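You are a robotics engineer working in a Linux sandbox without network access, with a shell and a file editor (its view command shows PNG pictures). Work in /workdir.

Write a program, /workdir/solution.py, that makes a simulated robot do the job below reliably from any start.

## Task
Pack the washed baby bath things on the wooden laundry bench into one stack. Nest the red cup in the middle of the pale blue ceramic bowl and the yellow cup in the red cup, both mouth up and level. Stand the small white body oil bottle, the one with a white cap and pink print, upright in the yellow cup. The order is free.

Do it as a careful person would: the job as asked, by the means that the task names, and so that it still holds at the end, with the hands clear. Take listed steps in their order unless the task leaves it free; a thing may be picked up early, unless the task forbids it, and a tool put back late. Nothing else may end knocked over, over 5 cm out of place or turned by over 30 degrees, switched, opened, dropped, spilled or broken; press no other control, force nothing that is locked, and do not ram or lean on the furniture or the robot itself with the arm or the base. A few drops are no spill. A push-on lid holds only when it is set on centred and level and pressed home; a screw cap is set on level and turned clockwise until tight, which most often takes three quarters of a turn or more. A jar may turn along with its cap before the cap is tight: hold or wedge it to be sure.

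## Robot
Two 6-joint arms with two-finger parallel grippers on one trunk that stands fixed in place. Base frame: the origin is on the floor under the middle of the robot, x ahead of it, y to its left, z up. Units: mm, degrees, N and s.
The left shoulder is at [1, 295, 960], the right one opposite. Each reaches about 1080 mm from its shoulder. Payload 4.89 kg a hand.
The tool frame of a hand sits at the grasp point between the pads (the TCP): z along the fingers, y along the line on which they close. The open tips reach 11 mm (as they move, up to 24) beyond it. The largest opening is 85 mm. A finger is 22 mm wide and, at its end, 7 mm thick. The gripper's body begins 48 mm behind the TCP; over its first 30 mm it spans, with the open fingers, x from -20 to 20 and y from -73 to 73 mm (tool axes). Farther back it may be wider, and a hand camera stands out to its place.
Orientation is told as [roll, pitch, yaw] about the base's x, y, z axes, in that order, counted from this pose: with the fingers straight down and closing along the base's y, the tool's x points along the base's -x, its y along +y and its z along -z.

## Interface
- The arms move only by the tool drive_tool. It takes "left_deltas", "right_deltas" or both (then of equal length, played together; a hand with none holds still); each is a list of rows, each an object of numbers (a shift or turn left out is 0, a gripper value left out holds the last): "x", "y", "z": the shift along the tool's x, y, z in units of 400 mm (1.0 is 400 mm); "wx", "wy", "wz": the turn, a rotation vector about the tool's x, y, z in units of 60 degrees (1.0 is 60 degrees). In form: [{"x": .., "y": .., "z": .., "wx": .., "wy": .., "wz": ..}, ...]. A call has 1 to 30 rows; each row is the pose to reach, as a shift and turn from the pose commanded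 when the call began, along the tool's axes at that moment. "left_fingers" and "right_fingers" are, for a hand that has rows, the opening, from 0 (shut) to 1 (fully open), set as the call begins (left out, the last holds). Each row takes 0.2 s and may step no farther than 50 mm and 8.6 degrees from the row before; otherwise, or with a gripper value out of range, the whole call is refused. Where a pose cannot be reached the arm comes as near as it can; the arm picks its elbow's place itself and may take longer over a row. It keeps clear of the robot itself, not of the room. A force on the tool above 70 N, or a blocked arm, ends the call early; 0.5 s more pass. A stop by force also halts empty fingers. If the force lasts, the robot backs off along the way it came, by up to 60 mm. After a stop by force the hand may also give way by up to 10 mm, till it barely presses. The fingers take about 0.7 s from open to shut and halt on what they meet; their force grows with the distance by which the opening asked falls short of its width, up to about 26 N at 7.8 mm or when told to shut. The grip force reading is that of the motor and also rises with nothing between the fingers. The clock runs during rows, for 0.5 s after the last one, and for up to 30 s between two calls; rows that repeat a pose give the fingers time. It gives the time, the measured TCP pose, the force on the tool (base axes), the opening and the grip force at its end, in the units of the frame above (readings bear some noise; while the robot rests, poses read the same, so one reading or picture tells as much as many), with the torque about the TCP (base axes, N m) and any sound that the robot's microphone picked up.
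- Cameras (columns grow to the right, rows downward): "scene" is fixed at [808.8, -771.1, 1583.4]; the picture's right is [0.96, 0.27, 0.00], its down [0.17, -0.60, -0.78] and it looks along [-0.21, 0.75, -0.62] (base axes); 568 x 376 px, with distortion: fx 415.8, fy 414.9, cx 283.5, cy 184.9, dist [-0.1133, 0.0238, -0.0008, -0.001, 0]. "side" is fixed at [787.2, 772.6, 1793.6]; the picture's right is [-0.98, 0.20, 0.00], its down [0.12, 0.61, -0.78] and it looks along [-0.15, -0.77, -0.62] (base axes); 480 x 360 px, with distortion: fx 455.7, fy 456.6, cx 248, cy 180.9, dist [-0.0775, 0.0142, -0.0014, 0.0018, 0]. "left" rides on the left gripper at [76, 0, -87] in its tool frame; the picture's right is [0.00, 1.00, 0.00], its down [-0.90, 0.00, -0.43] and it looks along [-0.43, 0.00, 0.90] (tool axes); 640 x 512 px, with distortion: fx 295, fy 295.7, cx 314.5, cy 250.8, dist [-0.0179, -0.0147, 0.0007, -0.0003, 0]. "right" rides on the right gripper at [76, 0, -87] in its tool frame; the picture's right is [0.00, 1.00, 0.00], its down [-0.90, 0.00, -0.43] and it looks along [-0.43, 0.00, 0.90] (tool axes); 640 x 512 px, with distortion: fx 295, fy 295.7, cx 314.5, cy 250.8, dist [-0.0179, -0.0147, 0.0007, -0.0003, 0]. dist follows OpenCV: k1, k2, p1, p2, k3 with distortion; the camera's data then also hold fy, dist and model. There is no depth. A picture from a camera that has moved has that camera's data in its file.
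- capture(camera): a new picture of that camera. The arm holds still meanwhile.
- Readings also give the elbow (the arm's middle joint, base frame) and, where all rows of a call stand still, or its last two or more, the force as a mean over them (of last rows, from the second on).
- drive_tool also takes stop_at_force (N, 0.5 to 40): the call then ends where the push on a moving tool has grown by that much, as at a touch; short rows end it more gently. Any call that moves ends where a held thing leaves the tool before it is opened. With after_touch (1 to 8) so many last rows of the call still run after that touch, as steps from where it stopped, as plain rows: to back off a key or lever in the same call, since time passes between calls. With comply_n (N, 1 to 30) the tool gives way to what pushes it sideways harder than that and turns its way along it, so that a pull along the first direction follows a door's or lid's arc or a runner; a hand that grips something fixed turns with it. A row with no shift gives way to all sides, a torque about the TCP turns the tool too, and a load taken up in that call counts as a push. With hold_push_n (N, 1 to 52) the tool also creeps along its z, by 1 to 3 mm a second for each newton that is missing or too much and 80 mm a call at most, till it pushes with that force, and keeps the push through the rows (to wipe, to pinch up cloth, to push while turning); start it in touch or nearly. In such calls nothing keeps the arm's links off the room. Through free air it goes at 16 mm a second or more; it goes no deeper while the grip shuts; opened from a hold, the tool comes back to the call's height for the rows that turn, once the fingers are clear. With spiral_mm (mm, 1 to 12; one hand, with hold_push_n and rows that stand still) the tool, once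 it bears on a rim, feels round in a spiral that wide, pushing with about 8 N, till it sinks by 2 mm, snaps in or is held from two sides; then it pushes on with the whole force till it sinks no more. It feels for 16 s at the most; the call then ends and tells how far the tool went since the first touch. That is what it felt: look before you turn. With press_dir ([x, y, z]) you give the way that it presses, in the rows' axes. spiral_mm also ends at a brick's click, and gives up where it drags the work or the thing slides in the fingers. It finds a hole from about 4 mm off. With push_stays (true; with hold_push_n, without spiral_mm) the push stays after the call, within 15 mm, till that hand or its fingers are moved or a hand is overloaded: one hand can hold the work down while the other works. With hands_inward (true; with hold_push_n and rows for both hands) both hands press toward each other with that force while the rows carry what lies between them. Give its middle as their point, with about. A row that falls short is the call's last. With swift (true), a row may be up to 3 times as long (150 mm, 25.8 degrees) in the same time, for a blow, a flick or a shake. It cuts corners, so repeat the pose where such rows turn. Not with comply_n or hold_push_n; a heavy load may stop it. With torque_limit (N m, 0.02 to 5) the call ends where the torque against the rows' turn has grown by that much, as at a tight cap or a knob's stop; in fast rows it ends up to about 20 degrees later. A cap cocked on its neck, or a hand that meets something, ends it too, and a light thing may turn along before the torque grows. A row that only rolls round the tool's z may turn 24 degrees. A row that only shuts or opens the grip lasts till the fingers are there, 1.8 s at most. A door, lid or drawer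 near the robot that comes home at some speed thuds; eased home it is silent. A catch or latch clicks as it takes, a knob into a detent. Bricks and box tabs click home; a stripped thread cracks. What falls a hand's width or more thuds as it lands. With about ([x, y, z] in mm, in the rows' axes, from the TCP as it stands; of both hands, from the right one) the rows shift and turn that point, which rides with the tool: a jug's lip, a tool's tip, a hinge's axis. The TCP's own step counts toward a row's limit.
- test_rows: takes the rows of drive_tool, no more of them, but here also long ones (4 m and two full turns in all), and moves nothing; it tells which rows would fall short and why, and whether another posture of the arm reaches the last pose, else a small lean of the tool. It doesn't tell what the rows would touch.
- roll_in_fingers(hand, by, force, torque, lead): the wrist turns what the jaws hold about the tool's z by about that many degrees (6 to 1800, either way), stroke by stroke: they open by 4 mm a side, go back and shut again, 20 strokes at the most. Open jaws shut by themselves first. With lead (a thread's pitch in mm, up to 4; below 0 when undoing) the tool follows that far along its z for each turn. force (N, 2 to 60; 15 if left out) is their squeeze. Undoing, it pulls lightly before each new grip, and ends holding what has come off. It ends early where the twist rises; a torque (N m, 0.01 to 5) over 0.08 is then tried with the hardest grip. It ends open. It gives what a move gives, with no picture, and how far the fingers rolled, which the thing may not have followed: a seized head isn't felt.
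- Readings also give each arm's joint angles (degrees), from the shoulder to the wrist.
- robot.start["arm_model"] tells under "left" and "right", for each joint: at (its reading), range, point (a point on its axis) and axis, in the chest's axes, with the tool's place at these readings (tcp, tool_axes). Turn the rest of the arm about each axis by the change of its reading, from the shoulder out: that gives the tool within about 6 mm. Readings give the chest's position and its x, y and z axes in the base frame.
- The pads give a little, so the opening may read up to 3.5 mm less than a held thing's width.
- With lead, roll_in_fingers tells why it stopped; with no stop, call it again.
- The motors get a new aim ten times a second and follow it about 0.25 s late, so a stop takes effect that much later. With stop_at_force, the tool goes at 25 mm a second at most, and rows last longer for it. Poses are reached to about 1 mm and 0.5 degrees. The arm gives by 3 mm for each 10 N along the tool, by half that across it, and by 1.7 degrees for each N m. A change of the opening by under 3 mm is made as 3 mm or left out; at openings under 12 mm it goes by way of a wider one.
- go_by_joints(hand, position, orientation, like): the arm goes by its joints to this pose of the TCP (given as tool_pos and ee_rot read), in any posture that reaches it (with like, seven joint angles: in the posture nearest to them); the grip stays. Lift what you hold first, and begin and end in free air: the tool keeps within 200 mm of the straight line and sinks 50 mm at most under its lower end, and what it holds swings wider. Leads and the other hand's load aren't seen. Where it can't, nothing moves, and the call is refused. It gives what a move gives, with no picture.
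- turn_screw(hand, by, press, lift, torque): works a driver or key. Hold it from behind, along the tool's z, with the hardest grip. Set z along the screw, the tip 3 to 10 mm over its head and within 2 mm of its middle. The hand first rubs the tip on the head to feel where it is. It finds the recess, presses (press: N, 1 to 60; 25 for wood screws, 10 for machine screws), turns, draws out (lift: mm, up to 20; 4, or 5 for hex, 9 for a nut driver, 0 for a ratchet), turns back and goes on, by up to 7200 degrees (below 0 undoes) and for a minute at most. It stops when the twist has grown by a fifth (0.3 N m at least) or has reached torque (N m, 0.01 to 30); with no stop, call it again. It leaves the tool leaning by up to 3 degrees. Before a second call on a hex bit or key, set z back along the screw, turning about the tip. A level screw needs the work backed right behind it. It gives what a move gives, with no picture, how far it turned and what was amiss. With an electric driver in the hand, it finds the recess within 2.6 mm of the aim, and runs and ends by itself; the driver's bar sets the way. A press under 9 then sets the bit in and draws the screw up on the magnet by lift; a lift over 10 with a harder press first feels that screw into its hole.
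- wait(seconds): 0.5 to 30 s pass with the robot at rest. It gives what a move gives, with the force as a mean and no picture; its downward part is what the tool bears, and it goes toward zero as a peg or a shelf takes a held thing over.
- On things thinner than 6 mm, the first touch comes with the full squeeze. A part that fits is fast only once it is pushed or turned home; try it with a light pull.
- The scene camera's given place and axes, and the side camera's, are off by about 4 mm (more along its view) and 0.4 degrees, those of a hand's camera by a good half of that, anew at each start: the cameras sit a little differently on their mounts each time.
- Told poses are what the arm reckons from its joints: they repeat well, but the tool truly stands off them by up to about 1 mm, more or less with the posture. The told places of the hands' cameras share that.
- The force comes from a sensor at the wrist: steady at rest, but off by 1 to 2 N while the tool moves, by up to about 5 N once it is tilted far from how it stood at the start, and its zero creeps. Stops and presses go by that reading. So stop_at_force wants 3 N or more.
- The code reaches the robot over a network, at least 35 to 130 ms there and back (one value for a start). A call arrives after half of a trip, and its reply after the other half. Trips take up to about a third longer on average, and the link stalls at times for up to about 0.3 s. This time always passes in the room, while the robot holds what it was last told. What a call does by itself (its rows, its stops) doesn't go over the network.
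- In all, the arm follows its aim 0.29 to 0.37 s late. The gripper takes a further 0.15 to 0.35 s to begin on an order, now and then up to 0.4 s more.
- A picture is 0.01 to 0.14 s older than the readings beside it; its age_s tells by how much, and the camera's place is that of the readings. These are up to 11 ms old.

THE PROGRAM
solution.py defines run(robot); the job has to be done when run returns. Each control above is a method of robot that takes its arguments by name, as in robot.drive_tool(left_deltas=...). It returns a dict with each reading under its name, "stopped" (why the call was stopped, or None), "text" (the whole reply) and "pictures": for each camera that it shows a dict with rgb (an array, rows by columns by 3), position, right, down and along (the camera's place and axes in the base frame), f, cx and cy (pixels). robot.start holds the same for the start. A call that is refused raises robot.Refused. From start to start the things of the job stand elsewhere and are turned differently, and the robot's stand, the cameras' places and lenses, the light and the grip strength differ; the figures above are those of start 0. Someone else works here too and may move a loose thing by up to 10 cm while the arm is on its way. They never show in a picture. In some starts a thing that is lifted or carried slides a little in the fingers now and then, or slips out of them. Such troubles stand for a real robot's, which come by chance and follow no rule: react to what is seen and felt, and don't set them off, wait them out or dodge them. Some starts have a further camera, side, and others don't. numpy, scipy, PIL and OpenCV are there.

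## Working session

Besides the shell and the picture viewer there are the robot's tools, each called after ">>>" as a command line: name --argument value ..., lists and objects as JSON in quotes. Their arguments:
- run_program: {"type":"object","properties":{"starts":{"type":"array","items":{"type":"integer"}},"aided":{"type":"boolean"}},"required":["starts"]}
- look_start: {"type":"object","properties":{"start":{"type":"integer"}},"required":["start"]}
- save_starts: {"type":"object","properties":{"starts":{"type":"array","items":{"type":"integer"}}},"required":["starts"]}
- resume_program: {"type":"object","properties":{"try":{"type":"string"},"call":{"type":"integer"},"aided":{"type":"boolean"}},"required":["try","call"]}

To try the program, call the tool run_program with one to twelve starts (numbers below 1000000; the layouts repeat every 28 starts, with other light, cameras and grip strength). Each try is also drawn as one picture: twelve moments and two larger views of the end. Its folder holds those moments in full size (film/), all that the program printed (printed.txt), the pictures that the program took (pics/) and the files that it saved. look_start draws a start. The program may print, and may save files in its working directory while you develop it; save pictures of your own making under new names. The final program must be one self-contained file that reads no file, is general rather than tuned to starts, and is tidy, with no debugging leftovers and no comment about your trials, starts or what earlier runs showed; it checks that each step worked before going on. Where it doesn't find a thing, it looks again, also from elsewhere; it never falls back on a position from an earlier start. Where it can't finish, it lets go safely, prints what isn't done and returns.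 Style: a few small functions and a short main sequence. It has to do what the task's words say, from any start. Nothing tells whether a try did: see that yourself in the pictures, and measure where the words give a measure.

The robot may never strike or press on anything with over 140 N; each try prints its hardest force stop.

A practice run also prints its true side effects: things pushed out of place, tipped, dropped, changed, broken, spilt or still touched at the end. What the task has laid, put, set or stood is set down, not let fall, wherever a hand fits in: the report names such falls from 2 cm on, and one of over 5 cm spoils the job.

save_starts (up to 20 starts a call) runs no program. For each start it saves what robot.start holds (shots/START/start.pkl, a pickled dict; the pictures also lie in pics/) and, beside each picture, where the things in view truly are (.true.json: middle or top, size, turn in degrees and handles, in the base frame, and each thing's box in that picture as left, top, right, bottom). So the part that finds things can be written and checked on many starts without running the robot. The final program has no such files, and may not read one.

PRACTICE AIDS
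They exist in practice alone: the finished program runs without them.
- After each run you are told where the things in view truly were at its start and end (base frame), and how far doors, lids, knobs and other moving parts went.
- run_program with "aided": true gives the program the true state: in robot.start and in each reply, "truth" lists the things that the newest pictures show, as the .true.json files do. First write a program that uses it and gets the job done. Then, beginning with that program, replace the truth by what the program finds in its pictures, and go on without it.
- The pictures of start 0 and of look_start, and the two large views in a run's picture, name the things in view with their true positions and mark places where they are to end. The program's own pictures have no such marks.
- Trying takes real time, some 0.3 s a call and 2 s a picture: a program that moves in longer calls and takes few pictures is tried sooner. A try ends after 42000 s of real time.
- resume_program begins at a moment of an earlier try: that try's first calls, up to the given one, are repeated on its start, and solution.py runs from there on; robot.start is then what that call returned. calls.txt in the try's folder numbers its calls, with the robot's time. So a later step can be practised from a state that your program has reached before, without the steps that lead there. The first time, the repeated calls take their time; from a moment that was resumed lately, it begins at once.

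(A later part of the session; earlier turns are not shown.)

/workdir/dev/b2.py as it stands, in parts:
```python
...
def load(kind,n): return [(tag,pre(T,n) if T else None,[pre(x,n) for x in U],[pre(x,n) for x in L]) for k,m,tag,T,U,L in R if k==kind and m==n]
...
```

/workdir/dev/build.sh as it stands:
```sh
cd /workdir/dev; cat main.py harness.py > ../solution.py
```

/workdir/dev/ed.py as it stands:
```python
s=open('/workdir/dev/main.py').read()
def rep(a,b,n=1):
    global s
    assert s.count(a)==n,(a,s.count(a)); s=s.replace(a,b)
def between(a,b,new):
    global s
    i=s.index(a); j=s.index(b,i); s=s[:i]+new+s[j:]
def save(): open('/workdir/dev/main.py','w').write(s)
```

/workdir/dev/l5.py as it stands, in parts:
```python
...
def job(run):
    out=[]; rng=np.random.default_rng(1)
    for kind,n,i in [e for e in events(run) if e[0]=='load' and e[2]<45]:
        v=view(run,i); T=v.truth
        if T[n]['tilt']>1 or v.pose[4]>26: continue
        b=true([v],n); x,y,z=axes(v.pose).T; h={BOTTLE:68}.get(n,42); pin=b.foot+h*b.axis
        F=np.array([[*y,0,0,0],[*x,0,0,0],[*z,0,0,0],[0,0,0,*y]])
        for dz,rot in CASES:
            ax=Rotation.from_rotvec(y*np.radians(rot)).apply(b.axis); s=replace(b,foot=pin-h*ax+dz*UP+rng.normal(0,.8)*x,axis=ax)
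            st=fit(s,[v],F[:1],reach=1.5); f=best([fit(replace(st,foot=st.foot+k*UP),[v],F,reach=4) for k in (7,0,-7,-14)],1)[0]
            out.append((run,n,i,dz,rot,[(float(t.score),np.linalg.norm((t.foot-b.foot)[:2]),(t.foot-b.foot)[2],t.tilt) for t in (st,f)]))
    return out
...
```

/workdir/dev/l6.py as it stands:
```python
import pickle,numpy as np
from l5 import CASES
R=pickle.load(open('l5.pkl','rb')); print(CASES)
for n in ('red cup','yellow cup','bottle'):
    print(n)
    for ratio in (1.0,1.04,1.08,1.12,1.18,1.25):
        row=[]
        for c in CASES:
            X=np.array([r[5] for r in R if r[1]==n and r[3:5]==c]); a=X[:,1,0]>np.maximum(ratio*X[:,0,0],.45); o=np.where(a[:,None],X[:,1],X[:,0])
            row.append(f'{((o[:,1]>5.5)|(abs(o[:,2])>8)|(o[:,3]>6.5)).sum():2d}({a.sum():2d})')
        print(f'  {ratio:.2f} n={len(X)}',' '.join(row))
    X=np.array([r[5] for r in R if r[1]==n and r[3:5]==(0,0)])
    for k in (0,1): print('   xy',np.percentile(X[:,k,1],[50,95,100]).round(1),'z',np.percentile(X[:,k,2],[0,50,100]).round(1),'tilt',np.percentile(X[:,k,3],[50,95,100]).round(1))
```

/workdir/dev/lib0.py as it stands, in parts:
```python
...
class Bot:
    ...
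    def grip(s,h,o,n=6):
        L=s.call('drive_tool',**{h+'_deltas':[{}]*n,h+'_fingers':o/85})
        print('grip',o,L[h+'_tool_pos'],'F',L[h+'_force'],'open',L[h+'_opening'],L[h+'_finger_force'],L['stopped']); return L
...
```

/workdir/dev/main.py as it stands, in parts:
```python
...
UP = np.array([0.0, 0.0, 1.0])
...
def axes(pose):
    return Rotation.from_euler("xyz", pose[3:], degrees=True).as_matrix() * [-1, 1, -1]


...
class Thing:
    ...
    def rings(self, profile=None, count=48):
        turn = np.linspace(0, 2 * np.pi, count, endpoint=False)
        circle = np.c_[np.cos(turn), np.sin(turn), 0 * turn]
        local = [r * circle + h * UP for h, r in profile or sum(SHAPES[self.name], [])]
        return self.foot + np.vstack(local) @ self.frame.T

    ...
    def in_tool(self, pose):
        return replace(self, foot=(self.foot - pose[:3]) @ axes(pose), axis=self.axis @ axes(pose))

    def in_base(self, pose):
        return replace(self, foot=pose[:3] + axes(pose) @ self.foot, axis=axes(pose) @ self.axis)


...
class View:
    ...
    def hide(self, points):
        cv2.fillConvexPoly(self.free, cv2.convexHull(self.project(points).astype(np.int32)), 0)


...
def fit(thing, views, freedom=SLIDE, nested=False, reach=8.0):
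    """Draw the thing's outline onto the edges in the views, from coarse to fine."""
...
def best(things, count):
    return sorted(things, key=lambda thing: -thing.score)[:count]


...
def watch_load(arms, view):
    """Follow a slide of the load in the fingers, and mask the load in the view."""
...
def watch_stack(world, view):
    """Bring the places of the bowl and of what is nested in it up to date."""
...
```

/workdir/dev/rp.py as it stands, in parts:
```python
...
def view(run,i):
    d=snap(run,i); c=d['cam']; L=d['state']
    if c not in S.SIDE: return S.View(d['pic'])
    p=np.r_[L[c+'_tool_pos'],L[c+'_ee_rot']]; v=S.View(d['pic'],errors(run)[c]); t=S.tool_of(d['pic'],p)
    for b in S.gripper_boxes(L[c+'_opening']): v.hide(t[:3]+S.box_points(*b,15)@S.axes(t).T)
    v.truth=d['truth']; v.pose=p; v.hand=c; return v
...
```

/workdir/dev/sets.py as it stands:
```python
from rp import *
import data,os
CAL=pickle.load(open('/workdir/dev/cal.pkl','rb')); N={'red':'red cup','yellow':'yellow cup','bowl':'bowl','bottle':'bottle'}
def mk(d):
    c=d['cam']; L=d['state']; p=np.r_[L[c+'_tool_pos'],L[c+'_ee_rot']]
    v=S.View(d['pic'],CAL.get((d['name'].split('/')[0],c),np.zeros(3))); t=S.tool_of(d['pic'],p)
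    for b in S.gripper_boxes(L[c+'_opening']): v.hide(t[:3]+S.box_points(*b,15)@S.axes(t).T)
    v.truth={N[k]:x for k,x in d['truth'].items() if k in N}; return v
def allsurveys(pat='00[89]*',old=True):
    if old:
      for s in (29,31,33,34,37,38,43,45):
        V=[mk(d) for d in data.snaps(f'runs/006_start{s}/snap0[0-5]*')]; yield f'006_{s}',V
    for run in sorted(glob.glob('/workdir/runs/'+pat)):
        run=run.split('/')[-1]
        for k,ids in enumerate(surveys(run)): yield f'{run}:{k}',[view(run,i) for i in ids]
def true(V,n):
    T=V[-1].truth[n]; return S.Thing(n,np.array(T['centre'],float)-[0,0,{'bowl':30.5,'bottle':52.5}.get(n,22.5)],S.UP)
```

```bash
cd /workdir/dev; python - <<'E'
s=open('l5.py').read()
s=s.replace("f=best([fit(replace(st,foot=st.foot+k*UP),[v],F,reach=4) for k in (7,0,-7,-14)],1)[0]",
"""G=[]
            for k,lean in ((7,0),(0,0),(-7,0),(-14,0),(-3,13),(-3,-13),(-3,24),(-3,-24)):
                a=Rotation.from_rotvec(y*lean,degrees=True).apply(st.axis); G.append(replace(st,foot=st.foot+h*(st.axis-a)+k*UP,axis=a))
            f=best([fit(g,[v],F,reach=4) for g in G],1)[0]""")
open('l5.py','w').write(s)
E
time python l5.py; python l6.py
```

```text
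((0, 0), (6, 0), (12, 0), (-6, 0), (0, 7), (0, -7), (0, 13), (0, -13), (4, 20), (4, -20))
red cup
  1.00 n=64  0(41)  0(64)  0(64)  0(64)  0(64)  0(64)  0(64)  0(64)  0(64)  0(64)
  1.04 n=64  0( 4)  0(64)  0(64)  0(63)  1(63)  0(64)  0(64)  0(64)  0(64)  0(64)
  1.08 n=64  0( 0)  0(64)  0(64)  0(63)  1(63)  0(64)  0(64)  0(64)  0(64)  0(64)
  1.12 n=64  0( 0)  0(64)  0(64)  0(63)  1(63)  1(63)  1(63)  0(64)  0(64)  0(64)
  1.18 n=64  0( 0)  0(64)  0(64)  0(61)  1(63)  6(58)  1(63)  0(64)  0(64)  0(64)
  1.25 n=64  0( 0)  0(64)  0(64)  0(60)  4(60) 11(53)  1(63)  0(64)  0(64)  0(64)
   xy [0.8 1.7 2.1] z [-0.3 -0.1  0.1] tilt [0. 0. 0.]
   xy [1.2 2.  2.5] z [-2.3 -0.4  1.6] tilt [0.8 1.7 2.4]
yellow cup
  1.00 n=64  0(24)  0(64)  0(64)  0(64)  0(64)  0(64)  0(64)  0(64)  0(64)  0(64)
  1.04 n=64  0( 2)  0(64)  0(64)  0(63)  2(62)  2(62)  0(64)  0(64)  0(64)  0(64)
  1.08 n=64  0( 0)  0(64)  0(64)  0(62)  7(57)  4(60)  0(64)  0(64)  0(64)  0(64)
  1.12 n=64  0( 0)  0(64)  0(64)  0(61) 12(52)  6(58)  0(64)  0(64)  0(64)  0(64)
  1.18 n=64  0( 0)  0(64)  0(64)  0(59) 21(43)  8(56)  0(64)  0(64)  0(64)  0(64)
  1.25 n=64  0( 0)  0(64)  0(64)  0(57) 25(39) 12(52)  0(64)  0(64)  0(64)  0(64)
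   xy [0.6 1.5 3.1] z [-0.1 -0.   0. ] tilt [0. 0. 0.]
   xy [1.5 2.4 3.5] z [-1.6  0.7  2. ] tilt [1.1 2.  2.4]
bottle
  1.00 n=63  0(36)  2(63)  2(63)  0(63)  1(63)  3(61)  0(63)  2(62)  0(63)  1(63)
  1.04 n=63  0(13)  2(63)  2(63)  0(63)  5(59)  3(60)  0(63)  5(59)  0(63)  1(63)
  1.08 n=63  0( 4)  2(63)  2(63)  0(63)  6(58) 13(50)  0(63)  8(56)  0(63)  1(63)
  1.12 n=63  0( 0)  2(63)  2(63)  0(63)  8(56) 25(38)  0(63) 16(48)  0(63)  1(63)
  1.18 n=63  0( 0)  2(61)  2(63)  0(62) 13(51) 39(24)  0(63) 28(35)  0(63)  1(63)
  1.25 n=63  0( 0)  2(50)  3(62)  0(59) 25(39) 45(18)  0(63) 35(28)  0(63) 10(54)
   xy [0.5 1.7 2.2] z [-0. -0.  0.] tilt [0. 0. 0.]
   xy [ 1.4  2.7 10.6] z [-7.6 -1.   2.3] tilt [1.4 4.  6.8]
real	2m21.409s
user	4m33.339s
sys	0m4.021s
```

```bash
cd /workdir/dev; python - <<'E'
from ed import rep,between,save
between('def watch_load(','def watch_stack(','''def watch_load(arms, view):
    """Follow a slide or a turn of the load in the fingers, and mask the load in the view."""
    pose = arms.pose(arms.held.hand)
    x, y, z = axes(pose).T
    freedom = np.array([[*y, 0, 0, 0], [*x, 0, 0, 0], [*z, 0, 0, 0], [0, 0, 0, *y]])
    still, fits = fit(arms.held.load.in_base(pose), [view], freedom[:1], reach=1.5), []
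    for rise, lean in ((7, 0), (0, 0), (-7, 0), (-14, 0), (-3, 13), (-3, -13), (-3, 24), (-3, -24)):
        axis = Rotation.from_rotvec(lean * y, degrees=True).apply(still.axis)
        foot = still.foot + arms.held.grip.height * (still.axis - axis) + rise * UP
        fits.append(fit(replace(still, foot=foot, axis=axis), [view], freedom, reach=4))
    slid = best(fits, 1)[0]
    if slid.score > max(1.07 * still.score, 0.45):
        arms.held = replace(arms.held, load=slid.in_tool(pose))
    view.hide(arms.held.load.in_base(pose).rings())


''')
save()
E
sh build.sh; cp main.py main_v8.py
```

```text
(no output)
```

>>> run_program --starts '[180,195,196,197,198,199,200,201,202,203,204,205]' --aided true

```text
start 180: the program ran to its end; ended at 173 s after 77 calls; force stops 0; side effects: none; picture: runs/019_start180/film.png
truly, at the start (base frame, mm): stacking cup middle [863.0, 110.0, 923.0], turned 0.0 degrees; rinse bowl middle [695.0, 61.0, 930.0], turned 40.0 degrees; stacking cup middle [712.0, -216.0, 923.0], turned -44.0 degrees; travel bottle middle [668.0, -67.0, 952.0], turned 163.0 degrees; yellow cup top [712.0, -216.0, 904.0], turned -44.0 degrees; travel bottle cap middle [668.0, -67.0, 999.0], turned 163.0 degrees; leather shoe middle [744.0, 322.0, 949.0], turned 2.0 degrees; leather shoe middle [851.0, 312.0, 949.0], turned 2.0 degrees
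truly, at the end (base frame, mm): stacking cup middle [694.0, 62.0, 927.0], turned -64.0 degrees; rinse bowl middle [695.0, 61.0, 930.0], turned 40.0 degrees; stacking cup middle [694.0, 62.0, 931.0], turned -26.0 degrees; travel bottle middle [694.0, 61.0, 964.0], turned 178.0 degrees; yellow cup top [694.0, 62.0, 912.0], turned -26.0 degrees; leather shoe middle [744.0, 322.0, 949.0], turned 2.0 degrees
truly, parts that move: polishing brush turns from 0 (shut) to 360 (open) degrees: -0 at the start, -0 to -0 on the way, -0 at the end; battery tester button slides from 0 (shut) to 3 (open) mm: -0 at the start, -0 to -0 on the way, -0 at the end; tester slot spring slides from 0 (shut) to 4 (open) mm: -0 at the start, -0 to -0 on the way, -0 at the end; battery charger switch slides from 0 (shut) to 12 (open) mm: 0 at the start, 0 to 0 on the way, 0 at the end; charger left slot spring slides from 0 (shut) to 4 (open) mm: -0 at the start, -0 to -0 on the way, -0 at the end; shoe polisher switch slides from 0 (shut) to 12 (open) mm: 0 at the start, 0 to 0 on the way, 0 at the end; detector test button slides from 0 (shut) to 3 (open) mm: -0 at the start, -0 to -0 on the way, -0 at the end; detector battery lid turns from 0 (shut) to 105 (open) degrees: -0 at the start, -0 to -0 on the way, -0 at the end
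The stack is complete.

start 195: the program ran to its end; ended at 262 s after 125 calls; force stops 0; side effects: none; picture: runs/019_start195/film.png
truly, at the start (base frame, mm): stacking cup middle [863.0, 60.0, 923.0], turned 0.0 degrees; rinse bowl middle [711.0, -23.0, 930.0], turned 10.0 degrees; stacking cup middle [713.0, -410.0, 923.0], turned 62.0 degrees; travel bottle middle [942.0, -243.0, 952.0], turned -91.0 degrees; yellow cup top [713.0, -410.0, 904.0], turned 62.0 degrees; leather shoe middle [744.0, 272.0, 949.0], turned 2.0 degrees
truly, at the end (base frame, mm): stacking cup middle [711.0, -25.0, 927.0], turned -46.0 degrees; rinse bowl middle [711.0, -24.0, 930.0], turned 10.0 degrees; stacking cup middle [711.0, -25.0, 931.0], turned 120.0 degrees; travel bottle middle [711.0, -25.0, 964.0], turned -88.0 degrees; yellow cup top [711.0, -25.0, 912.0], turned 120.0 degrees
truly, parts that move: polishing brush turns from 0 (shut) to 360 (open) degrees: -0 at the start, -0 to -0 on the way, -0 at the end; shoe polisher switch slides from 0 (shut) to 12 (open) mm: 0 at the start, 0 to 0 on the way, 0 at the end; tester slot spring slides from 0 (shut) to 4 (open) mm: -0 at the start, -0 to -0 on the way, -0 at the end; battery tester button slides from 0 (shut) to 3 (open) mm: -0 at the start, -0 to -0 on the way, -0 at the end; detector test button slides from 0 (shut) to 3 (open) mm: -0 at the start, -0 to -0 on the way, -0 at the end; detector battery lid turns from 0 (shut) to 105 (open) degrees: -0 at the start, -0 to -0 on the way, -0 at the end; battery charger switch slides from 0 (shut) to 12 (open) mm: 0 at the start, 0 to 0 on the way, 0 at the end; charger left slot spring slides from 0 (shut) to 4 (open) mm: -0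 at the start, -0 to -0 on the way, -0 at the end
Looking again: the yellow cup would not go into its place.
The stack is complete.

start 196: the program ran to its end; ended at 168 s after 75 calls; force stops 0; side effects: none; picture: runs/019_start196/film.png
truly, at the start (base frame, mm): stacking cup middle [873.0, 0.0, 923.0], turned 177.0 degrees; rinse bowl middle [636.0, 8.0, 930.0], turned -23.0 degrees; stacking cup middle [665.0, -334.0, 923.0], turned 70.0 degrees; travel bottle middle [645.0, -152.0, 952.0], turned 17.0 degrees; yellow cup top [665.0, -334.0, 904.0], turned 70.0 degrees; travel bottle cap middle [645.0, -152.0, 999.0], turned 17.0 degrees; rechargeable battery middle [760.0, -360.0, 911.0], turned -90.0 degrees; alkaline battery middle [760.0, -305.0, 911.0], turned -90.0 degrees; battery tray middle [760.0, -360.0, 906.0], turned -90.0 degrees; rechargeable battery middle [760.0, -415.0, 911.0], turned -90.0 degrees; tester slot spring middle [776.0, -230.0, 926.0], slid to -0.0 (shut 0.0, open 4.0); battery tester button middle [786.0, -182.0, 921.0], slid to -0.0 (shut 0.0, open 3.0); battery tester middle [802.0, -200.0, 915.0], turned -90.0 degrees; leather shoe middle [694.0, 272.0, 949.0], turned 2.0 degrees; detector test button middle [915.0, -328.0, 923.0], slid to -0.0 (shut 0.0, open 3.0); detector battery lid middle [927.0, -375.0, 935.0], turned to -0.0 degrees (shut 0.0, open 105.0)
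truly, at the end (base frame, mm): stacking cup middle [635.0, 9.0, 927.0], turned 167.0 degrees; rinse bowl middle [635.0, 9.0, 930.0], turned -23.0 degrees; stacking cup middle [635.0, 9.0, 931.0], turned 103.0 degrees; travel bottle middle [637.0, 8.0, 964.0], turned 38.0 degrees; yellow cup top [635.0, 9.0, 912.0], turned 103.0 degrees; leather shoe middle [694.0, 272.0, 949.0], turned 2.0 degrees; rechargeable battery middle [760.0, -415.0, 911.0], turned -90.0 degrees
truly, parts that move: tester slot spring slides from 0 (shut) to 4 (open) mm: -0 at the start, -0 to -0 on the way, -0 at the end; battery tester button slides from 0 (shut) to 3 (open) mm: -0 at the start, -0 to -0 on the way, -0 at the end; detector test button slides from 0 (shut) to 3 (open) mm: -0 at the start, -0 to -0 on the way, -0 at the end; detector battery lid turns from 0 (shut) to 105 (open) degrees: -0 at the start, -0 to -0 on the way, -0 at the end; polishing brush turns from 0 (shut) to 360 (open) degrees: -0 at the start, -0 to -0 on the way, -0 at the end; shoe polisher switch slides from 0 (shut) to 12 (open) mm: 0 at the start, 0 to 0 on the way, 0 at the end; battery charger switch slides from 0 (shut) to 12 (open) mm: 0 at the start, 0 to 0 on the way, 0 at the end; charger left slot spring slides from 0 (shut) to 4 (open) mm: -0 at the start, -0 to -0 on the way, -0 at the end
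The stack is complete.

start 197: the program ran to its end; ended at 155 s after 73 calls; force stops 0; side effects: none; picture: runs/019_start197/film.png
truly, at the start (base frame, mm): stacking cup middle [804.0, -56.0, 923.0], turned 90.0 degrees; rinse bowl middle [668.0, 24.0, 930.0], turned 154.0 degrees; stacking cup middle [640.0, -308.0, 923.0], turned 156.0 degrees; travel bottle middle [604.0, -117.0, 952.0], turned -106.0 degrees; yellow cup top [640.0, -308.0, 904.0], turned 156.0 degrees; travel bottle cap middle [604.0, -117.0, 999.0], turned -106.0 degrees; rechargeable battery middle [760.0, -360.0, 911.0], turned -90.0 degrees; rechargeable battery middle [760.0, -415.0, 911.0], turned -90.0 degrees; battery tray middle [760.0, -360.0, 906.0], turned -90.0 degrees; alkaline battery middle [760.0, -305.0, 911.0], turned -90.0 degrees; tester slot spring middle [776.0, -230.0, 926.0], slid to -0.0 (shut 0.0, open 4.0)
truly, at the end (base frame, mm): stacking cup middle [669.0, 23.0, 927.0], turned 102.0 degrees; rinse bowl middle [668.0, 24.0, 930.0], turned 154.0 degrees; stacking cup middle [668.0, 23.0, 931.0], turned -175.0 degrees; travel bottle middle [670.0, 23.0, 964.0], turned -95.0 degrees; yellow cup top [668.0, 23.0, 912.0], turned -175.0 degrees; leather shoe middle [694.0, 272.0, 949.0], turned 2.0 degrees; rechargeable battery middle [760.0, -415.0, 911.0], turned -90.0 degrees
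truly, parts that move: tester slot spring slides from 0 (shut) to 4 (open) mm: -0 at the start, -0 to -0 on the way, -0 at the end; polishing brush turns from 0 (shut) to 360 (open) degrees: -0 at the start, -0 to -0 on the way, -0 at the end; shoe polisher switch slides from 0 (shut) to 12 (open) mm: 0 at the start, 0 to 0 on the way, 0 at the end; battery tester button slides from 0 (shut) to 3 (open) mm: -0 at the start, -0 to -0 on the way, -0 at the end; battery charger switch slides from 0 (shut) to 12 (open) mm: 0 at the start, 0 to 0 on the way, 0 at the end; charger left slot spring slides from 0 (shut) to 4 (open) mm: -0 at the start, -0 to -0 on the way, -0 at the end; detector test button slides from 0 (shut) to 3 (open) mm: -0 at the start, -0 to -0 on the way, -0 at the end; detector battery lid turns from 0 (shut) to 105 (open) degrees: -0 at the start, -0 to -0 on the way, -0 at the end
The stack is complete.

start 198: the program ran to its end; ended at 166 s after 76 calls; force stops 0; side effects: none; picture: runs/019_start198/film.png
truly, at the start (base frame, mm): stacking cup middle [836.0, 78.0, 923.0], turned -16.0 degrees; rinse bowl middle [694.0, 58.0, 930.0], turned 146.0 degrees; stacking cup middle [661.0, -163.0, 923.0], turned 113.0 degrees; travel bottle middle [900.0, -55.0, 952.0], turned 106.0 degrees; yellow cup top [661.0, -163.0, 904.0], turned 113.0 degrees; leather shoe middle [744.0, 322.0, 949.0], turned 2.0 degrees
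truly, at the end (base frame, mm): stacking cup middle [692.0, 58.0, 927.0], turned -30.0 degrees; rinse bowl middle [693.0, 58.0, 930.0], turned 146.0 degrees; stacking cup middle [692.0, 58.0, 931.0], turned 136.0 degrees; travel bottle middle [692.0, 59.0, 964.0], turned 115.0 degrees; yellow cup top [692.0, 58.0, 912.0], turned 136.0 degrees; leather shoe middle [744.0, 322.0, 949.0], turned 2.0 degrees
truly, parts that move: polishing brush turns from 0 (shut) to 360 (open) degrees: -0 at the start, -0 to -0 on the way, -0 at the end; battery tester button slides from 0 (shut) to 3 (open) mm: -0 at the start, -0 to -0 on the way, -0 at the end; tester slot spring slides from 0 (shut) to 4 (open) mm: -0 at the start, -0 to -0 on the way, -0 at the end; battery charger switch slides from 0 (shut) to 12 (open) mm: 0 at the start, 0 to 0 on the way, 0 at the end; charger left slot spring slides from 0 (shut) to 4 (open) mm: -0 at the start, -0 to -0 on the way, -0 at the end; shoe polisher switch slides from 0 (shut) to 12 (open) mm: 0 at the start, 0 to 0 on the way, 0 at the end; detector test button slides from 0 (shut) to 3 (open) mm: -0 at the start, -0 to -0 on the way, -0 at the end; detector battery lid turns from 0 (shut) to 105 (open) degrees: -0 at the start, -0 to -0 on the way, -0 at the end
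The stack is complete.

start 199: the program ran to its end; ended at 309 s after 125 calls; force stops 0; side effects: none; picture: runs/019_start199/film.png
truly, at the start (base frame, mm): stacking cup middle [863.0, 110.0, 923.0], turned 0.0 degrees; rinse bowl middle [708.0, 68.0, 930.0], turned -128.0 degrees; stacking cup middle [662.0, -327.0, 923.0], turned -161.0 degrees; travel bottle middle [1025.0, 65.0, 952.0], turned 47.0 degrees; yellow cup top [662.0, -327.0, 904.0], turned -161.0 degrees
truly, at the end (base frame, mm): stacking cup middle [708.0, 69.0, 927.0], turned -41.0 degrees; rinse bowl middle [707.0, 69.0, 930.0], turned -128.0 degrees; stacking cup middle [708.0, 69.0, 931.0], turned -131.0 degrees; travel bottle middle [708.0, 69.0, 964.0], turned 58.0 degrees; yellow cup top [708.0, 69.0, 912.0], turned -131.0 degrees; leather shoe middle [744.0, 322.0, 949.0], turned 2.0 degrees
truly, parts that move: polishing brush turns from 0 (shut) to 360 (open) degrees: -0 at the start, -0 to -0 on the way, -0 at the end; battery tester button slides from 0 (shut) to 3 (open) mm: -0 at the start, -0 to -0 on the way, -0 at the end; tester slot spring slides from 0 (shut) to 4 (open) mm: -0 at the start, -0 to -0 on the way, -0 at the end; battery charger switch slides from 0 (shut) to 12 (open) mm: 0 at the start, 0 to 0 on the way, 0 at the end; shoe polisher switch slides from 0 (shut) to 12 (open) mm: 0 at the start, 0 to 0 on the way, 0 at the end; detector test button slides from 0 (shut) to 3 (open) mm: -0 at the start, -0 to -0 on the way, -0 at the end; detector battery lid turns from 0 (shut) to 105 (open) degrees: -0 at the start, -0 to -0 on the way, -0 at the end; charger left slot spring slides from 0 (shut) to 4 (open) mm: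 -0 at the start, -0 to -0 on the way, -0 at the end
Looking again: the left hand did not get where it was sent.
The stack is complete.

start 200: the program ran to its end; ended at 183 s after 78 calls; force stops 0; side effects: none; picture: runs/019_start200/film.png
truly, at the start (base frame, mm): stacking cup middle [872.0, 49.0, 923.0], turned -2.0 degrees; rinse bowl middle [654.0, 48.0, 930.0], turned 162.0 degrees; stacking cup middle [608.0, -218.0, 923.0], turned 108.0 degrees; travel bottle middle [795.0, 54.0, 952.0], turned 46.0 degrees; yellow cup top [608.0, -218.0, 904.0], turned 108.0 degrees; leather shoe middle [694.0, 322.0, 949.0], turned 2.0 degrees; travel bottle cap middle [795.0, 54.0, 999.0], turned 46.0 degrees; leather shoe middle [801.0, 312.0, 949.0], turned 2.0 degrees
truly, at the end (base frame, mm): stacking cup middle [655.0, 48.0, 927.0], turned -62.0 degrees; rinse bowl middle [655.0, 49.0, 930.0], turned 162.0 degrees; stacking cup middle [655.0, 48.0, 931.0], turned 130.0 degrees; travel bottle middle [655.0, 49.0, 964.0], turned 51.0 degrees; yellow cup top [655.0, 48.0, 912.0], turned 130.0 degrees; leather shoe middle [694.0, 322.0, 949.0], turned 2.0 degrees
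truly, parts that move: polishing brush turns from 0 (shut) to 360 (open) degrees: -0 at the start, -0 to -0 on the way, -0 at the end; shoe polisher switch slides from 0 (shut) to 12 (open) mm: 0 at the start, 0 to 0 on the way, 0 at the end; battery tester button slides from 0 (shut) to 3 (open) mm: -0 at the start, -0 to -0 on the way, -0 at the end; tester slot spring slides from 0 (shut) to 4 (open) mm: -0 at the start, -0 to -0 on the way, -0 at the end; battery charger switch slides from 0 (shut) to 12 (open) mm: 0 at the start, 0 to 0 on the way, 0 at the end; charger left slot spring slides from 0 (shut) to 4 (open) mm: -0 at the start, -0 to -0 on the way, -0 at the end; charger right slot spring slides from 0 (shut) to 4 (open) mm: -0 at the start, -0 to -0 on the way, -0 at the end; detector test button slides from 0 (shut) to 3 (open) mm: -0 at the start, -0 to -0 on the way, -0 at the end
The stack is complete.

start 201: the program ran to its end; ended at 181 s after 77 calls; force stops 0; side effects: none; picture: runs/019_start201/film.png
truly, at the start (base frame, mm): stacking cup middle [913.0, 110.0, 923.0], turned 0.0 degrees; rinse bowl middle [751.0, 54.0, 930.0], turned -129.0 degrees; stacking cup middle [736.0, -191.0, 923.0], turned 149.0 degrees; travel bottle middle [988.0, 63.0, 952.0], turned -28.0 degrees; yellow cup top [736.0, -191.0, 904.0], turned 149.0 degrees; leather shoe middle [794.0, 322.0, 949.0], turned 2.0 degrees
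truly, at the end (base frame, mm): stacking cup middle [750.0, 55.0, 927.0], turned -54.0 degrees; rinse bowl middle [751.0, 54.0, 930.0], turned -129.0 degrees; stacking cup middle [750.0, 55.0, 931.0], turned 172.0 degrees; travel bottle middle [748.0, 54.0, 964.0], turned -19.0 degrees; yellow cup top [750.0, 55.0, 912.0], turned 172.0 degrees
truly, parts that move: battery tester button slides from 0 (shut) to 3 (open) mm: -0 at the start, -0 to -0 on the way, -0 at the end; polishing brush turns from 0 (shut) to 360 (open) degrees: -0 at the start, -0 to -0 on the way, -0 at the end; tester slot spring slides from 0 (shut) to 4 (open) mm: -0 at the start, -0 to -0 on the way, -0 at the end; detector test button slides from 0 (shut) to 3 (open) mm: -0 at the start, -0 to -0 on the way, -0 at the end; detector battery lid turns from 0 (shut) to 105 (open) degrees: -0 at the start, -0 to -0 on the way, -0 at the end; battery charger switch slides from 0 (shut) to 12 (open) mm: 0 at the start, 0 to 0 on the way, 0 at the end; charger left slot spring slides from 0 (shut) to 4 (open) mm: -0 at the start, -0 to -0 on the way, -0 at the end; charger right slot spring slides from 0 (shut) to 4 (open) mm: -0 at the start, -0 to -0 on the way, -0 at the end
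The stack is complete.

start 202: the program ran to its end; ended at 152 s after 73 calls; force stops 0; side effects: none; picture: runs/019_start202/film.png
truly, at the start (base frame, mm): stacking cup middle [813.0, 60.0, 923.0], turned 0.0 degrees; rinse bowl middle [820.0, -65.0, 930.0], turned 175.0 degrees; stacking cup middle [644.0, -56.0, 923.0], turned -44.0 degrees; travel bottle middle [1011.0, -18.0, 952.0], turned 1.0 degrees; yellow cup top [644.0, -56.0, 904.0], turned -44.0 degrees; leather shoe middle [694.0, 272.0, 949.0], turned 2.0 degrees; leather shoe middle [801.0, 262.0, 949.0], turned 2.0 degrees; tester slot spring middle [776.0, -230.0, 926.0], slid to -0.0 (shut 0.0, open 4.0); alkaline battery middle [760.0, -305.0, 911.0], turned -90.0 degrees; rechargeable battery middle [760.0, -360.0, 911.0], turned -90.0 degrees; battery tester button middle [786.0, -182.0, 921.0], slid to -0.0 (shut 0.0, open 3.0); battery tray middle [760.0, -360.0, 906.0], turned -90.0 degrees; rechargeable battery middle [760.0, -415.0, 911.0], turned -90.0 degrees; battery tester middle [802.0, -200.0, 915.0], turned -90.0 degrees
truly, at the end (base frame, mm): stacking cup middle [819.0, -66.0, 927.0], turned -50.0 degrees; rinse bowl middle [819.0, -66.0, 930.0], turned 175.0 degrees; stacking cup middle [819.0, -66.0, 931.0], turned -51.0 degrees; travel bottle middle [818.0, -67.0, 964.0], turned -26.0 degrees; yellow cup top [819.0, -66.0, 912.0], turned -51.0 degrees; leather shoe middle [694.0, 272.0, 949.0], turned 2.0 degrees; rechargeable battery middle [760.0, -415.0, 911.0], turned -90.0 degrees
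truly, parts that move: tester slot spring slides from 0 (shut) to 4 (open) mm: -0 at the start, -0 to -0 on the way, -0 at the end; battery tester button slides from 0 (shut) to 3 (open) mm: -0 at the start, -0 to -0 on the way, -0 at the end; polishing brush turns from 0 (shut) to 360 (open) degrees: -0 at the start, -0 to -0 on the way, -0 at the end; shoe polisher switch slides from 0 (shut) to 12 (open) mm: 0 at the start, 0 to 0 on the way, 0 at the end; battery charger switch slides from 0 (shut) to 12 (open) mm: 0 at the start, 0 to 0 on the way, 0 at the end; charger left slot spring slides from 0 (shut) to 4 (open) mm: -0 at the start, -0 to -0 on the way, -0 at the end; detector test button slides from 0 (shut) to 3 (open) mm: -0 at the start, -0 to -0 on the way, -0 at the end; detector battery lid turns from 0 (shut) to 105 (open) degrees: -0 at the start, -0 to -0 on the way, -0 at the end
The stack is complete.

start 203: the program ran to its end; ended at 220 s after 94 calls; force stops 0; side effects: none; picture: runs/019_start203/film.png
truly, at the start (base frame, mm): stacking cup middle [821.0, -12.0, 923.0], turned 0.0 degrees; rinse bowl middle [680.0, 27.0, 930.0], turned -73.0 degrees; stacking cup middle [629.0, -376.0, 923.0], turned -96.0 degrees; travel bottle middle [925.0, 23.0, 952.0], turned -111.0 degrees; yellow cup top [629.0, -376.0, 904.0], turned -96.0 degrees; rechargeable battery middle [760.0, -415.0, 911.0], turned -90.0 degrees; leather shoe middle [694.0, 272.0, 949.0], turned 2.0 degrees; rechargeable battery middle [760.0, -360.0, 911.0], turned -90.0 degrees; battery tray middle [760.0, -360.0, 906.0], turned -90.0 degrees; alkaline battery middle [760.0, -305.0, 911.0], turned -90.0 degrees; battery tester button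 middle [786.0, -182.0, 921.0], slid to -0.0 (shut 0.0, open 3.0)
truly, at the end (base frame, mm): stacking cup middle [680.0, 27.0, 927.0], turned 50.0 degrees; rinse bowl middle [680.0, 27.0, 930.0], turned -73.0 degrees; stacking cup middle [680.0, 27.0, 931.0], turned -55.0 degrees; travel bottle middle [680.0, 26.0, 964.0], turned -126.0 degrees; yellow cup top [680.0, 27.0, 912.0], turned -55.0 degrees; leather shoe middle [694.0, 272.0, 949.0], turned 2.0 degrees; rechargeable battery middle [760.0, -415.0, 911.0], turned -90.0 degrees
truly, parts that move: battery tester button slides from 0 (shut) to 3 (open) mm: -0 at the start, -0 to -0 on the way, -0 at the end; polishing brush turns from 0 (shut) to 360 (open) degrees: -0 at the start, -0 to -0 on the way, -0 at the end; shoe polisher switch slides from 0 (shut) to 12 (open) mm: 0 at the start, 0 to 0 on the way, 0 at the end; battery charger switch slides from 0 (shut) to 12 (open) mm: 0 at the start, 0 to 0 on the way, 0 at the end; tester slot spring slides from 0 (shut) to 4 (open) mm: -0 at the start, -0 to -0 on the way, -0 at the end; detector test button slides from 0 (shut) to 3 (open) mm: -0 at the start, -0 to -0 on the way, -0 at the end; detector battery lid turns from 0 (shut) to 105 (open) degrees: -0 at the start, -0 to -0 on the way, -0 at the end; charger right slot spring slides from 0 (shut) to 4 (open) mm: -0 at the start, -0 to -0 on the way, -0 at the end
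Looking again: the red cup is not where it was.
The stack is complete.

start 204: the program ran to its end; ended at 220 s after 95 calls; force stops 0; side effects: none; picture: runs/019_start204/film.png
truly, at the start (base frame, mm): stacking cup middle [863.0, 160.0, 923.0], turned 0.0 degrees; rinse bowl middle [797.0, 44.0, 930.0], turned -89.0 degrees; stacking cup middle [674.0, -69.0, 923.0], turned -124.0 degrees; travel bottle middle [898.0, -16.0, 952.0], turned 101.0 degrees; yellow cup top [674.0, -69.0, 904.0], turned -124.0 degrees
truly, at the end (base frame, mm): stacking cup middle [796.0, 44.0, 927.0], turned -86.0 degrees; rinse bowl middle [797.0, 44.0, 930.0], turned -88.0 degrees; stacking cup middle [796.0, 44.0, 931.0], turned -118.0 degrees; travel bottle middle [793.0, 43.0, 964.0], turned 120.0 degrees; yellow cup top [796.0, 44.0, 912.0], turned -118.0 degrees; leather shoe middle [744.0, 372.0, 949.0], turned 2.0 degrees
truly, parts that move: battery tester button slides from 0 (shut) to 3 (open) mm: -0 at the start, -0 to -0 on the way, -0 at the end; tester slot spring slides from 0 (shut) to 4 (open) mm: -0 at the start, -0 to -0 on the way, -0 at the end; battery charger switch slides from 0 (shut) to 12 (open) mm: 0 at the start, 0 to 0 on the way, 0 at the end; polishing brush turns from 0 (shut) to 360 (open) degrees: -0 at the start, -0 to -0 on the way, -0 at the end; charger left slot spring slides from 0 (shut) to 4 (open) mm: -0 at the start, -0 to -0 on the way, -0 at the end; charger right slot spring slides from 0 (shut) to 4 (open) mm: -0 at the start, -0 to -0 on the way, -0 at the end; detector test button slides from 0 (shut) to 3 (open) mm: -0 at the start, -0 to -0 on the way, -0 at the end; detector battery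 lid turns from 0 (shut) to 105 (open) degrees: -0 at the start, -0 to -0 on the way, -0 at the end
Looking again: the red cup is not where it was.
The stack is complete.

start 205: the program ran to its end; ended at 181 s after 78 calls; force stops 0; side effects: none; picture: runs/019_start205/film.png
truly, at the start (base frame, mm): stacking cup middle [893.0, 60.0, 923.0], turned -9.0 degrees; rinse bowl middle [749.0, -58.0, 930.0], turned -109.0 degrees; stacking cup middle [733.0, -195.0, 923.0], turned -140.0 degrees; travel bottle middle [1002.0, 12.0, 952.0], turned 158.0 degrees; yellow cup top [733.0, -195.0, 904.0], turned -140.0 degrees; leather shoe middle [794.0, 272.0, 949.0], turned 2.0 degrees; alkaline battery middle [860.0, -305.0, 911.0], turned -90.0 degrees; tester slot spring middle [876.0, -230.0, 926.0], slid to -0.0 (shut 0.0, open 4.0); rechargeable battery middle [860.0, -360.0, 911.0], turned -90.0 degrees; battery tray middle [860.0, -360.0, 906.0], turned -90.0 degrees; rechargeable battery middle [860.0, -415.0, 911.0], turned -90.0 degrees; battery tester button middle [886.0, -182.0, 921.0], slid to -0.0 (shut 0.0, open 3.0); battery tester middle [902.0, -200.0, 915.0], turned -90.0 degrees
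truly, at the end (base frame, mm): stacking cup middle [748.0, -57.0, 927.0], turned -59.0 degrees; rinse bowl middle [749.0, -56.0, 930.0], turned -109.0 degrees; stacking cup middle [748.0, -57.0, 931.0], turned -132.0 degrees; travel bottle middle [748.0, -56.0, 964.0], turned 137.0 degrees; yellow cup top [748.0, -57.0, 912.0], turned -132.0 degrees
truly, parts that move: tester slot spring slides from 0 (shut) to 4 (open) mm: -0 at the start, -0 to -0 on the way, -0 at the end; battery tester button slides from 0 (shut) to 3 (open) mm: -0 at the start, -0 to -0 on the way, -0 at the end; polishing brush turns from 0 (shut) to 360 (open) degrees: -0 at the start, -0 to -0 on the way, -0 at the end; shoe polisher switch slides from 0 (shut) to 12 (open) mm: 0 at the start, 0 to 0 on the way, 0 at the end; detector test button slides from 0 (shut) to 3 (open) mm: -0 at the start, -0 to -0 on the way, -0 at the end; battery charger switch slides from 0 (shut) to 12 (open) mm: 0 at the start, 0 to 0 on the way, 0 at the end; charger left slot spring slides from 0 (shut) to 4 (open) mm: -0 at the start, -0 to -0 on the way, -0 at the end; charger right slot spring slides from 0 (shut) to 4 (open) mm: -0 at the start, -0 to -0 on the way, -0 at the end
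The stack is complete.
```

```bash
cd /workdir; awk '/plan_transfer \(.yellow/{f=1} f' runs/019_start195/log.txt | cut -c1-220 | head -75
```

```text
plan_transfer ('yellow cup', 'right', 0.0, [713.0, -412.0, 951.0, 0.0, 0.0, -10.0], None, 'grip', 45, 0.0, 'room', 32.9)
   33 t72 right [709.7, -24.7, 1032.3] [-0.2, -19.9, 14.9] Fz -0.1 open 80.9 0.0  
   34 t77 right [714.3, -411.8, 996.4] [0.0, -0.1, -9.7] Fz -0.1 open 80.9 0.0  
   35 snap12 right
sight yellow cup@[713.0, -411.0, 922.0] tilt 0 sc 0.96 err [-0.3, -0.7, -0.5]
   36 t80 right [712.0, -410.8, 951.3] [0.0, -0.1, -10.2] Fz 0.0 open 80.9 0.0  
   37 snap13 right
sight yellow cup@[713.0, -410.0, 922.0] tilt 0 sc 0.92 err [-0.1, -0.5, -0.5]
   38 t82 right [712.0, -410.7, 951.6] [0.0, -0.1, -10.2] Fz 0.2 open 60.9 17.6  
   39 t84 right [713.1, -410.7, 996.7] [0.0, -0.1, -10.2] Fz -0.3 open 60.3 17.9  
          * yellow cup [714.0, -411.0, 968.0, 0]
pick 
   40 t88 right [709.6, -26.4, 1040.6] [0.1, 0.5, 15.2] Fz -0.2 open 60.0 16.4  
          * yellow cup [711.0, -28.0, 1020.0, 5]
   41 snap14 right
watch_load yellow cup@[709.0, -31.0, 1021.0] tilt 4 sc 0.72 err [-1.9, -2.5, 1.4]
watch_stack ['bowl@[711.0, -25.0, 930.0] tilt 0 sc 0.96 err [0.0, -0.8, 0.5]', 'red cup@[710.0, -26.0, 926.0] tilt 0 sc 0.91 err [-0.7, -0.9, -0.5]']
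   42 t90 right [711.8, -21.1, 1031.1] [-0.1, 4.3, 15.2] Fz -0.2 open 60.0 16.5  
          * yellow cup [712.0, -23.0, 1011.0, 7]
   43 snap15 right
watch_load yellow cup@[710.0, -26.0, 1012.0] tilt 0 sc 0.72 err [-1.9, -1.6, 1.1]
watch_stack ['bowl@[711.0, -24.0, 930.0] tilt 0 sc 0.96 err [0.1, -0.5, 0.5]', 'red cup@[710.0, -26.0, 926.0] tilt 0 sc 0.94 err [-0.8, -0.8, -0.5]']
   44 t94 right [711.9, -21.4, 968.8] [-0.2, 4.2, 14.7] Fz 1.1 open 60.0 17.0 stopped in row 11 (right hand): the force on the tool changed by as much as was asked; the commanded pose now  
          * yellow cup [712.0, -24.0, 949.0, 7]
lower (False, 19.3, [712.0, -21.3, 949.5, -0.0, 4.4, 15.0])
   45 t95 right [711.9, -21.5, 1031.4] [0.1, 4.7, 15.2] Fz -0.5 open 60.0 16.4  
          * yellow cup [712.0, -24.0, 1011.0, 7]
   46 t97 right [712.5, -21.2, 1031.2] [0.3, 4.2, 15.2] Fz -0.3 open 60.0 16.6  
   47 snap16 right
watch_load yellow cup@[711.0, -26.0, 1012.0] tilt 0 sc 0.72 err [-1.2, -2.6, 1.2]
watch_stack ['bowl@[711.0, -25.0, 930.0] tilt 0 sc 0.96 err [0.1, -0.6, 0.5]', 'red cup@[710.0, -26.0, 926.0] tilt 0 sc 0.94 err [-0.7, -1.0, -0.5]']
   48 t101 right [712.0, -21.4, 968.8] [-0.1, 4.6, 14.7] Fz 1.8 open 60.0 16.4 stopped in row 12 (right hand): the force on the tool changed by as much as was asked; the commanded pose now  
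          * yellow cup [712.0, -24.0, 949.0, 7]
lower (False, 19.3, [712.1, -21.4, 949.5, -0.0, 4.4, 15.0])
   49 t102 right [711.8, -21.3, 1031.7] [0.0, 4.4, 15.2] Fz -0.6 open 60.0 16.9  
          * yellow cup [712.0, -24.0, 1011.0, 7]
   50 t104 right [711.8, -21.4, 1031.4] [0.0, 4.4, 14.7] Fz -0.6 open 60.0 16.4  
   51 snap17 right
watch_load yellow cup@[710.0, -26.0, 1012.0] tilt 0 sc 0.72 err [-2.0, -1.9, 1.4]
watch_stack ['bowl@[711.0, -25.0, 930.0] tilt 0 sc 0.96 err [0.2, -0.6, 0.5]', 'red cup@[710.0, -26.0, 926.0] tilt 0 sc 0.95 err [-0.5, -0.8, -0.5]']
   52 t108 right [713.1, -21.3, 968.9] [0.0, 4.4, 15.2] Fz 1.3 open 60.0 16.6 stopped in row 11 (right hand): the force on the tool changed by as much as was asked; the commanded pose now  
          * yellow cup [713.0, -24.0, 949.0, 7]
lower (False, 19.4, [712.3, -21.3, 949.5, -0.0, 4.4, 15.0])
   53 t110 right [712.4, -22.1, 1030.7] [0.0, 4.4, 15.2] Fz -0.2 open 60.0 16.9  
          * yellow cup [712.0, -24.0, 1011.0, 7]
   54 t111 right [711.7, -21.1, 1031.8] [0.0, 4.4, 14.7] Fz 0.0 open 60.0 16.9  
   55 snap18 right
watch_load yellow cup@[710.0, -26.0, 1013.0] tilt 0 sc 0.72 err [-1.1, -2.6, 0.8]
watch_stack ['bowl@[711.0, -25.0, 930.0] tilt 0 sc 0.97 err [0.0, -0.6, 0.5]', 'red cup@[710.0, -26.0, 926.0] tilt 0 sc 0.94 err [-0.6, -0.8, -0.5]']
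   56 t115 right [712.2, -20.7, 968.8] [-0.1, 4.4, 15.2] Fz 1.6 open 60.0 16.2 stopped in row 11 (right hand): the force on the tool changed by as much as was asked; the commanded pose now  
          * yellow cup [712.0, -23.0, 949.0, 7]
lower (False, 19.3, [712.2, -21.3, 949.5, -0.0, 4.4, 15.0])
   57 t117 right [712.8, -21.6, 1031.1] [0.0, 4.3, 14.7] Fz -1.0 open 60.0 16.6  
          * yellow cup [712.0, -24.0, 1011.0, 7]
   58 t118 right [712.2, -20.9, 1031.9] [0.0, 4.3, 15.2] Fz -0.6 open 60.0 16.4  
   59 snap19 right
watch_load yellow cup@[710.0, -25.0, 1013.0] tilt 0 sc 0.72 err [-1.5, -2.4, 0.9]
watch_stack ['bowl@[711.0, -24.0, 930.0] tilt 0 sc 0.94 err [0.2, -0.5, 0.5]', 'red cup@[711.0, -26.0, 926.0] tilt 0 sc 0.95 err [-0.3, -0.6, -0.5]']
   60 t122 right [712.1, -21.6, 968.9] [0.0, 4.3, 15.2] Fz 0.9 open 60.0 16.7 stopped in row 11 (right hand): the force on the tool changed by as much as was asked; the commanded pose now  
          * yellow cup [712.0, -24.0, 949.0, 7]
lower (False, 19.4, [712.5, -21.1, 949.5, -0.0, 4.4, 15.0])
   61 t124 right [712.7, -20.5, 1030.9] [0.3, 5.0, 14.7] Fz -0.3 open 60.0 16.4  
          * yellow cup [712.0, -23.0, 1011.0, 7]
!! place the yellow cup would not go into its place
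   62 t128 right [713.2, -411.5, 997.6] [0.1, -0.3, -10.0] Fz 0.0 open 60.0 17.1  
          * yellow cup [714.0, -414.0, 978.0, 5]
   63 t133 right [712.9, -410.6, 945.3] [-0.3, 0.1, -10.0] Fz 1.0 open 60.0 17.0 stopped in row 20 (right hand): the force on the tool changed by as much as was asked; the commanded pose now  
          * yellow cup [713.0, -413.0, 925.0, 6]
lower (True, -5.9, [712.7, -410.7, 951.2, 0.0, 0.0, -10.0])
   64 t135 right [713.0, -410.6, 945.3] [-0.3, 0.1, -10.0] Fz 0.4 open 68.4 0.0  
          * yellow cup [713.0, -414.0, 923.0, 0]
   65 t137 right [712.3, -410.6, 1025.3] [-0.3, 0.1, -10.0] Fz -0.3 open 68.4 0.0  
   66 t141 right [430.2, -480.3, 1199.4] [0.0, -0.3, 0.2] Fz 0.2 open 68.4 0.1  
   67 t143 right [430.4, -480.4, 1199.2] [0.0, -0.3, 0.1] Fz 0.1 open 85.3 0.1  
   68 t147 left [630.0, 80.5, 1240.1] [0.1, -14.9, 0.2] Fz -0.2 open 85.3 0.0  
```

```bash
cd /workdir; grep -n -B12 -A14 '!!' runs/019_start199/log.txt | cut -c1-260 | head -60; grep plan_transfer runs/019_start199/log.txt
```

```text
113-   71 snap23 right
114-   72 t168 right [725.1, -290.2, 1239.4] [0.2, -14.7, -0.1] Fz -0.1 open 85.1 0.0  
115-   73 snap24 right
116-   74 t172 right [430.3, -480.3, 1200.9] [-0.2, -0.2, 0.3] Fz 0.0 open 85.1 0.0  
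117-survey (['bowl', 'red cup', 'yellow cup'], ['bowl@[704.0, 67.0, 930.0] tilt 0 sc 0.94 err [-2.9, -1.7, 0.5]', 'red cup@[705.0, 67.0, 926.0] tilt 0 sc 0.52 err [-2.8, -2.0, -0.5]', 'yellow cup@[705.0, 67.0, 930.0] tilt 0 sc 0.86 err [-2.9, -2.0, -0.5]', 'bo
118-plan_transfer ('bottle', 'left', 56.8, [764.0, -72.0, 920.0, 17.0, 54.0, -107.0], None, 'grip', 68, -35.0, 'room', -1.8)
119-   75 t186 left [430.0, 479.6, 1201.2] [0.0, -0.2, -0.1] Fz 0.1 open 62.5 0.0  
120-   76 t193 left [764.9, -71.3, 1045.0] [16.9, 54.0, -106.5] Fz 3.3 open 62.5 0.1  
121-   77 t194 left [763.3, -72.8, 1000.1] [16.9, 54.0, -107.0] Fz 3.3 open 62.5 0.1  
122-   78 snap25 left
123-sight bottle@[776.0, -54.0, 916.0] tilt 90 sc 0.87 err [-1.2, -0.3, 1.0]
124-   79 t199 left [765.2, -70.6, 925.1] [16.7, 53.5, -107.2] Fz 5.0 open 62.5 0.1 stopped in row 5 (left hand): the force on the tool changed by as much as was asked; the commanded pose now li 
125:!! pick the left hand did not get where it was sent
126-   80 t205 left [506.0, 351.9, 1189.6] [4.0, 12.3, -24.8] Fz -0.7 open 62.5 0.0  
127-   81 t208 left [430.2, 480.1, 1200.1] [-0.4, -0.1, 0.2] Fz 0.3 open 62.5 0.0  
128-   82 t210 left [430.3, 480.1, 1200.0] [-0.3, -0.1, 0.1] Fz 0.0 open 85.1 0.0  
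129-   83 t213 left [615.0, 210.3, 1259.4] [0.1, -15.1, 0.3] Fz 0.5 open 85.1 0.1  
130-   84 snap26 left
131-   85 t215 left [644.4, 139.7, 1259.3] [0.3, -14.6, -0.3] Fz 1.1 open 85.1 0.0  
132-   86 snap27 left
133-   87 t217 left [710.0, 170.2, 1260.5] [0.0, -15.1, -0.3] Fz 1.2 open 85.1 0.0  
134-   88 snap28 left
135-   89 t221 left [428.9, 478.6, 1198.2] [-0.3, -0.4, 0.3] Fz -0.8 open 85.1 0.1  
136-   90 t224 right [615.1, -199.7, 1259.5] [-0.1, -14.8, -0.2] Fz -0.2 open 85.1 0.1  
137-   91 snap29 right
138-   92 t226 right [644.6, -130.0, 1260.2] [0.1, -15.4, 0.3] Fz -0.1 open 85.1 0.0  
139-   93 snap30 right
plan_transfer ('red cup', 'right', 9.8, [860.0, 108.0, 945.0, -8.0, -20.0, 70.0], None, 'grip', 45, -20.0, 'room', 17.8)
plan_transfer ('yellow cup', 'right', 0.3, [660.0, -329.0, 951.0, 0.0, -10.0, 0.0], None, 'grip', 45, -10.0, 'room', 40.3)
plan_transfer ('bottle', 'right', 111.9, [1010.0, 53.0, 964.0, -0.0, -60.0, 40.0], array([782.5, -57.5, 900. ]), 'grip', 55, -60.0, 'room', 5.0)
plan_transfer ('bottle', 'left', 56.8, [764.0, -72.0, 920.0, 17.0, 54.0, -107.0], None, 'grip', 68, -35.0, 'room', -1.8)
plan_transfer ('bottle', 'right', 47.0, [766.0, -70.0, 923.0, 0.0, 25.0, -121.0], None, 'grip', 68, -65.0, 'room', 2.2)
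```

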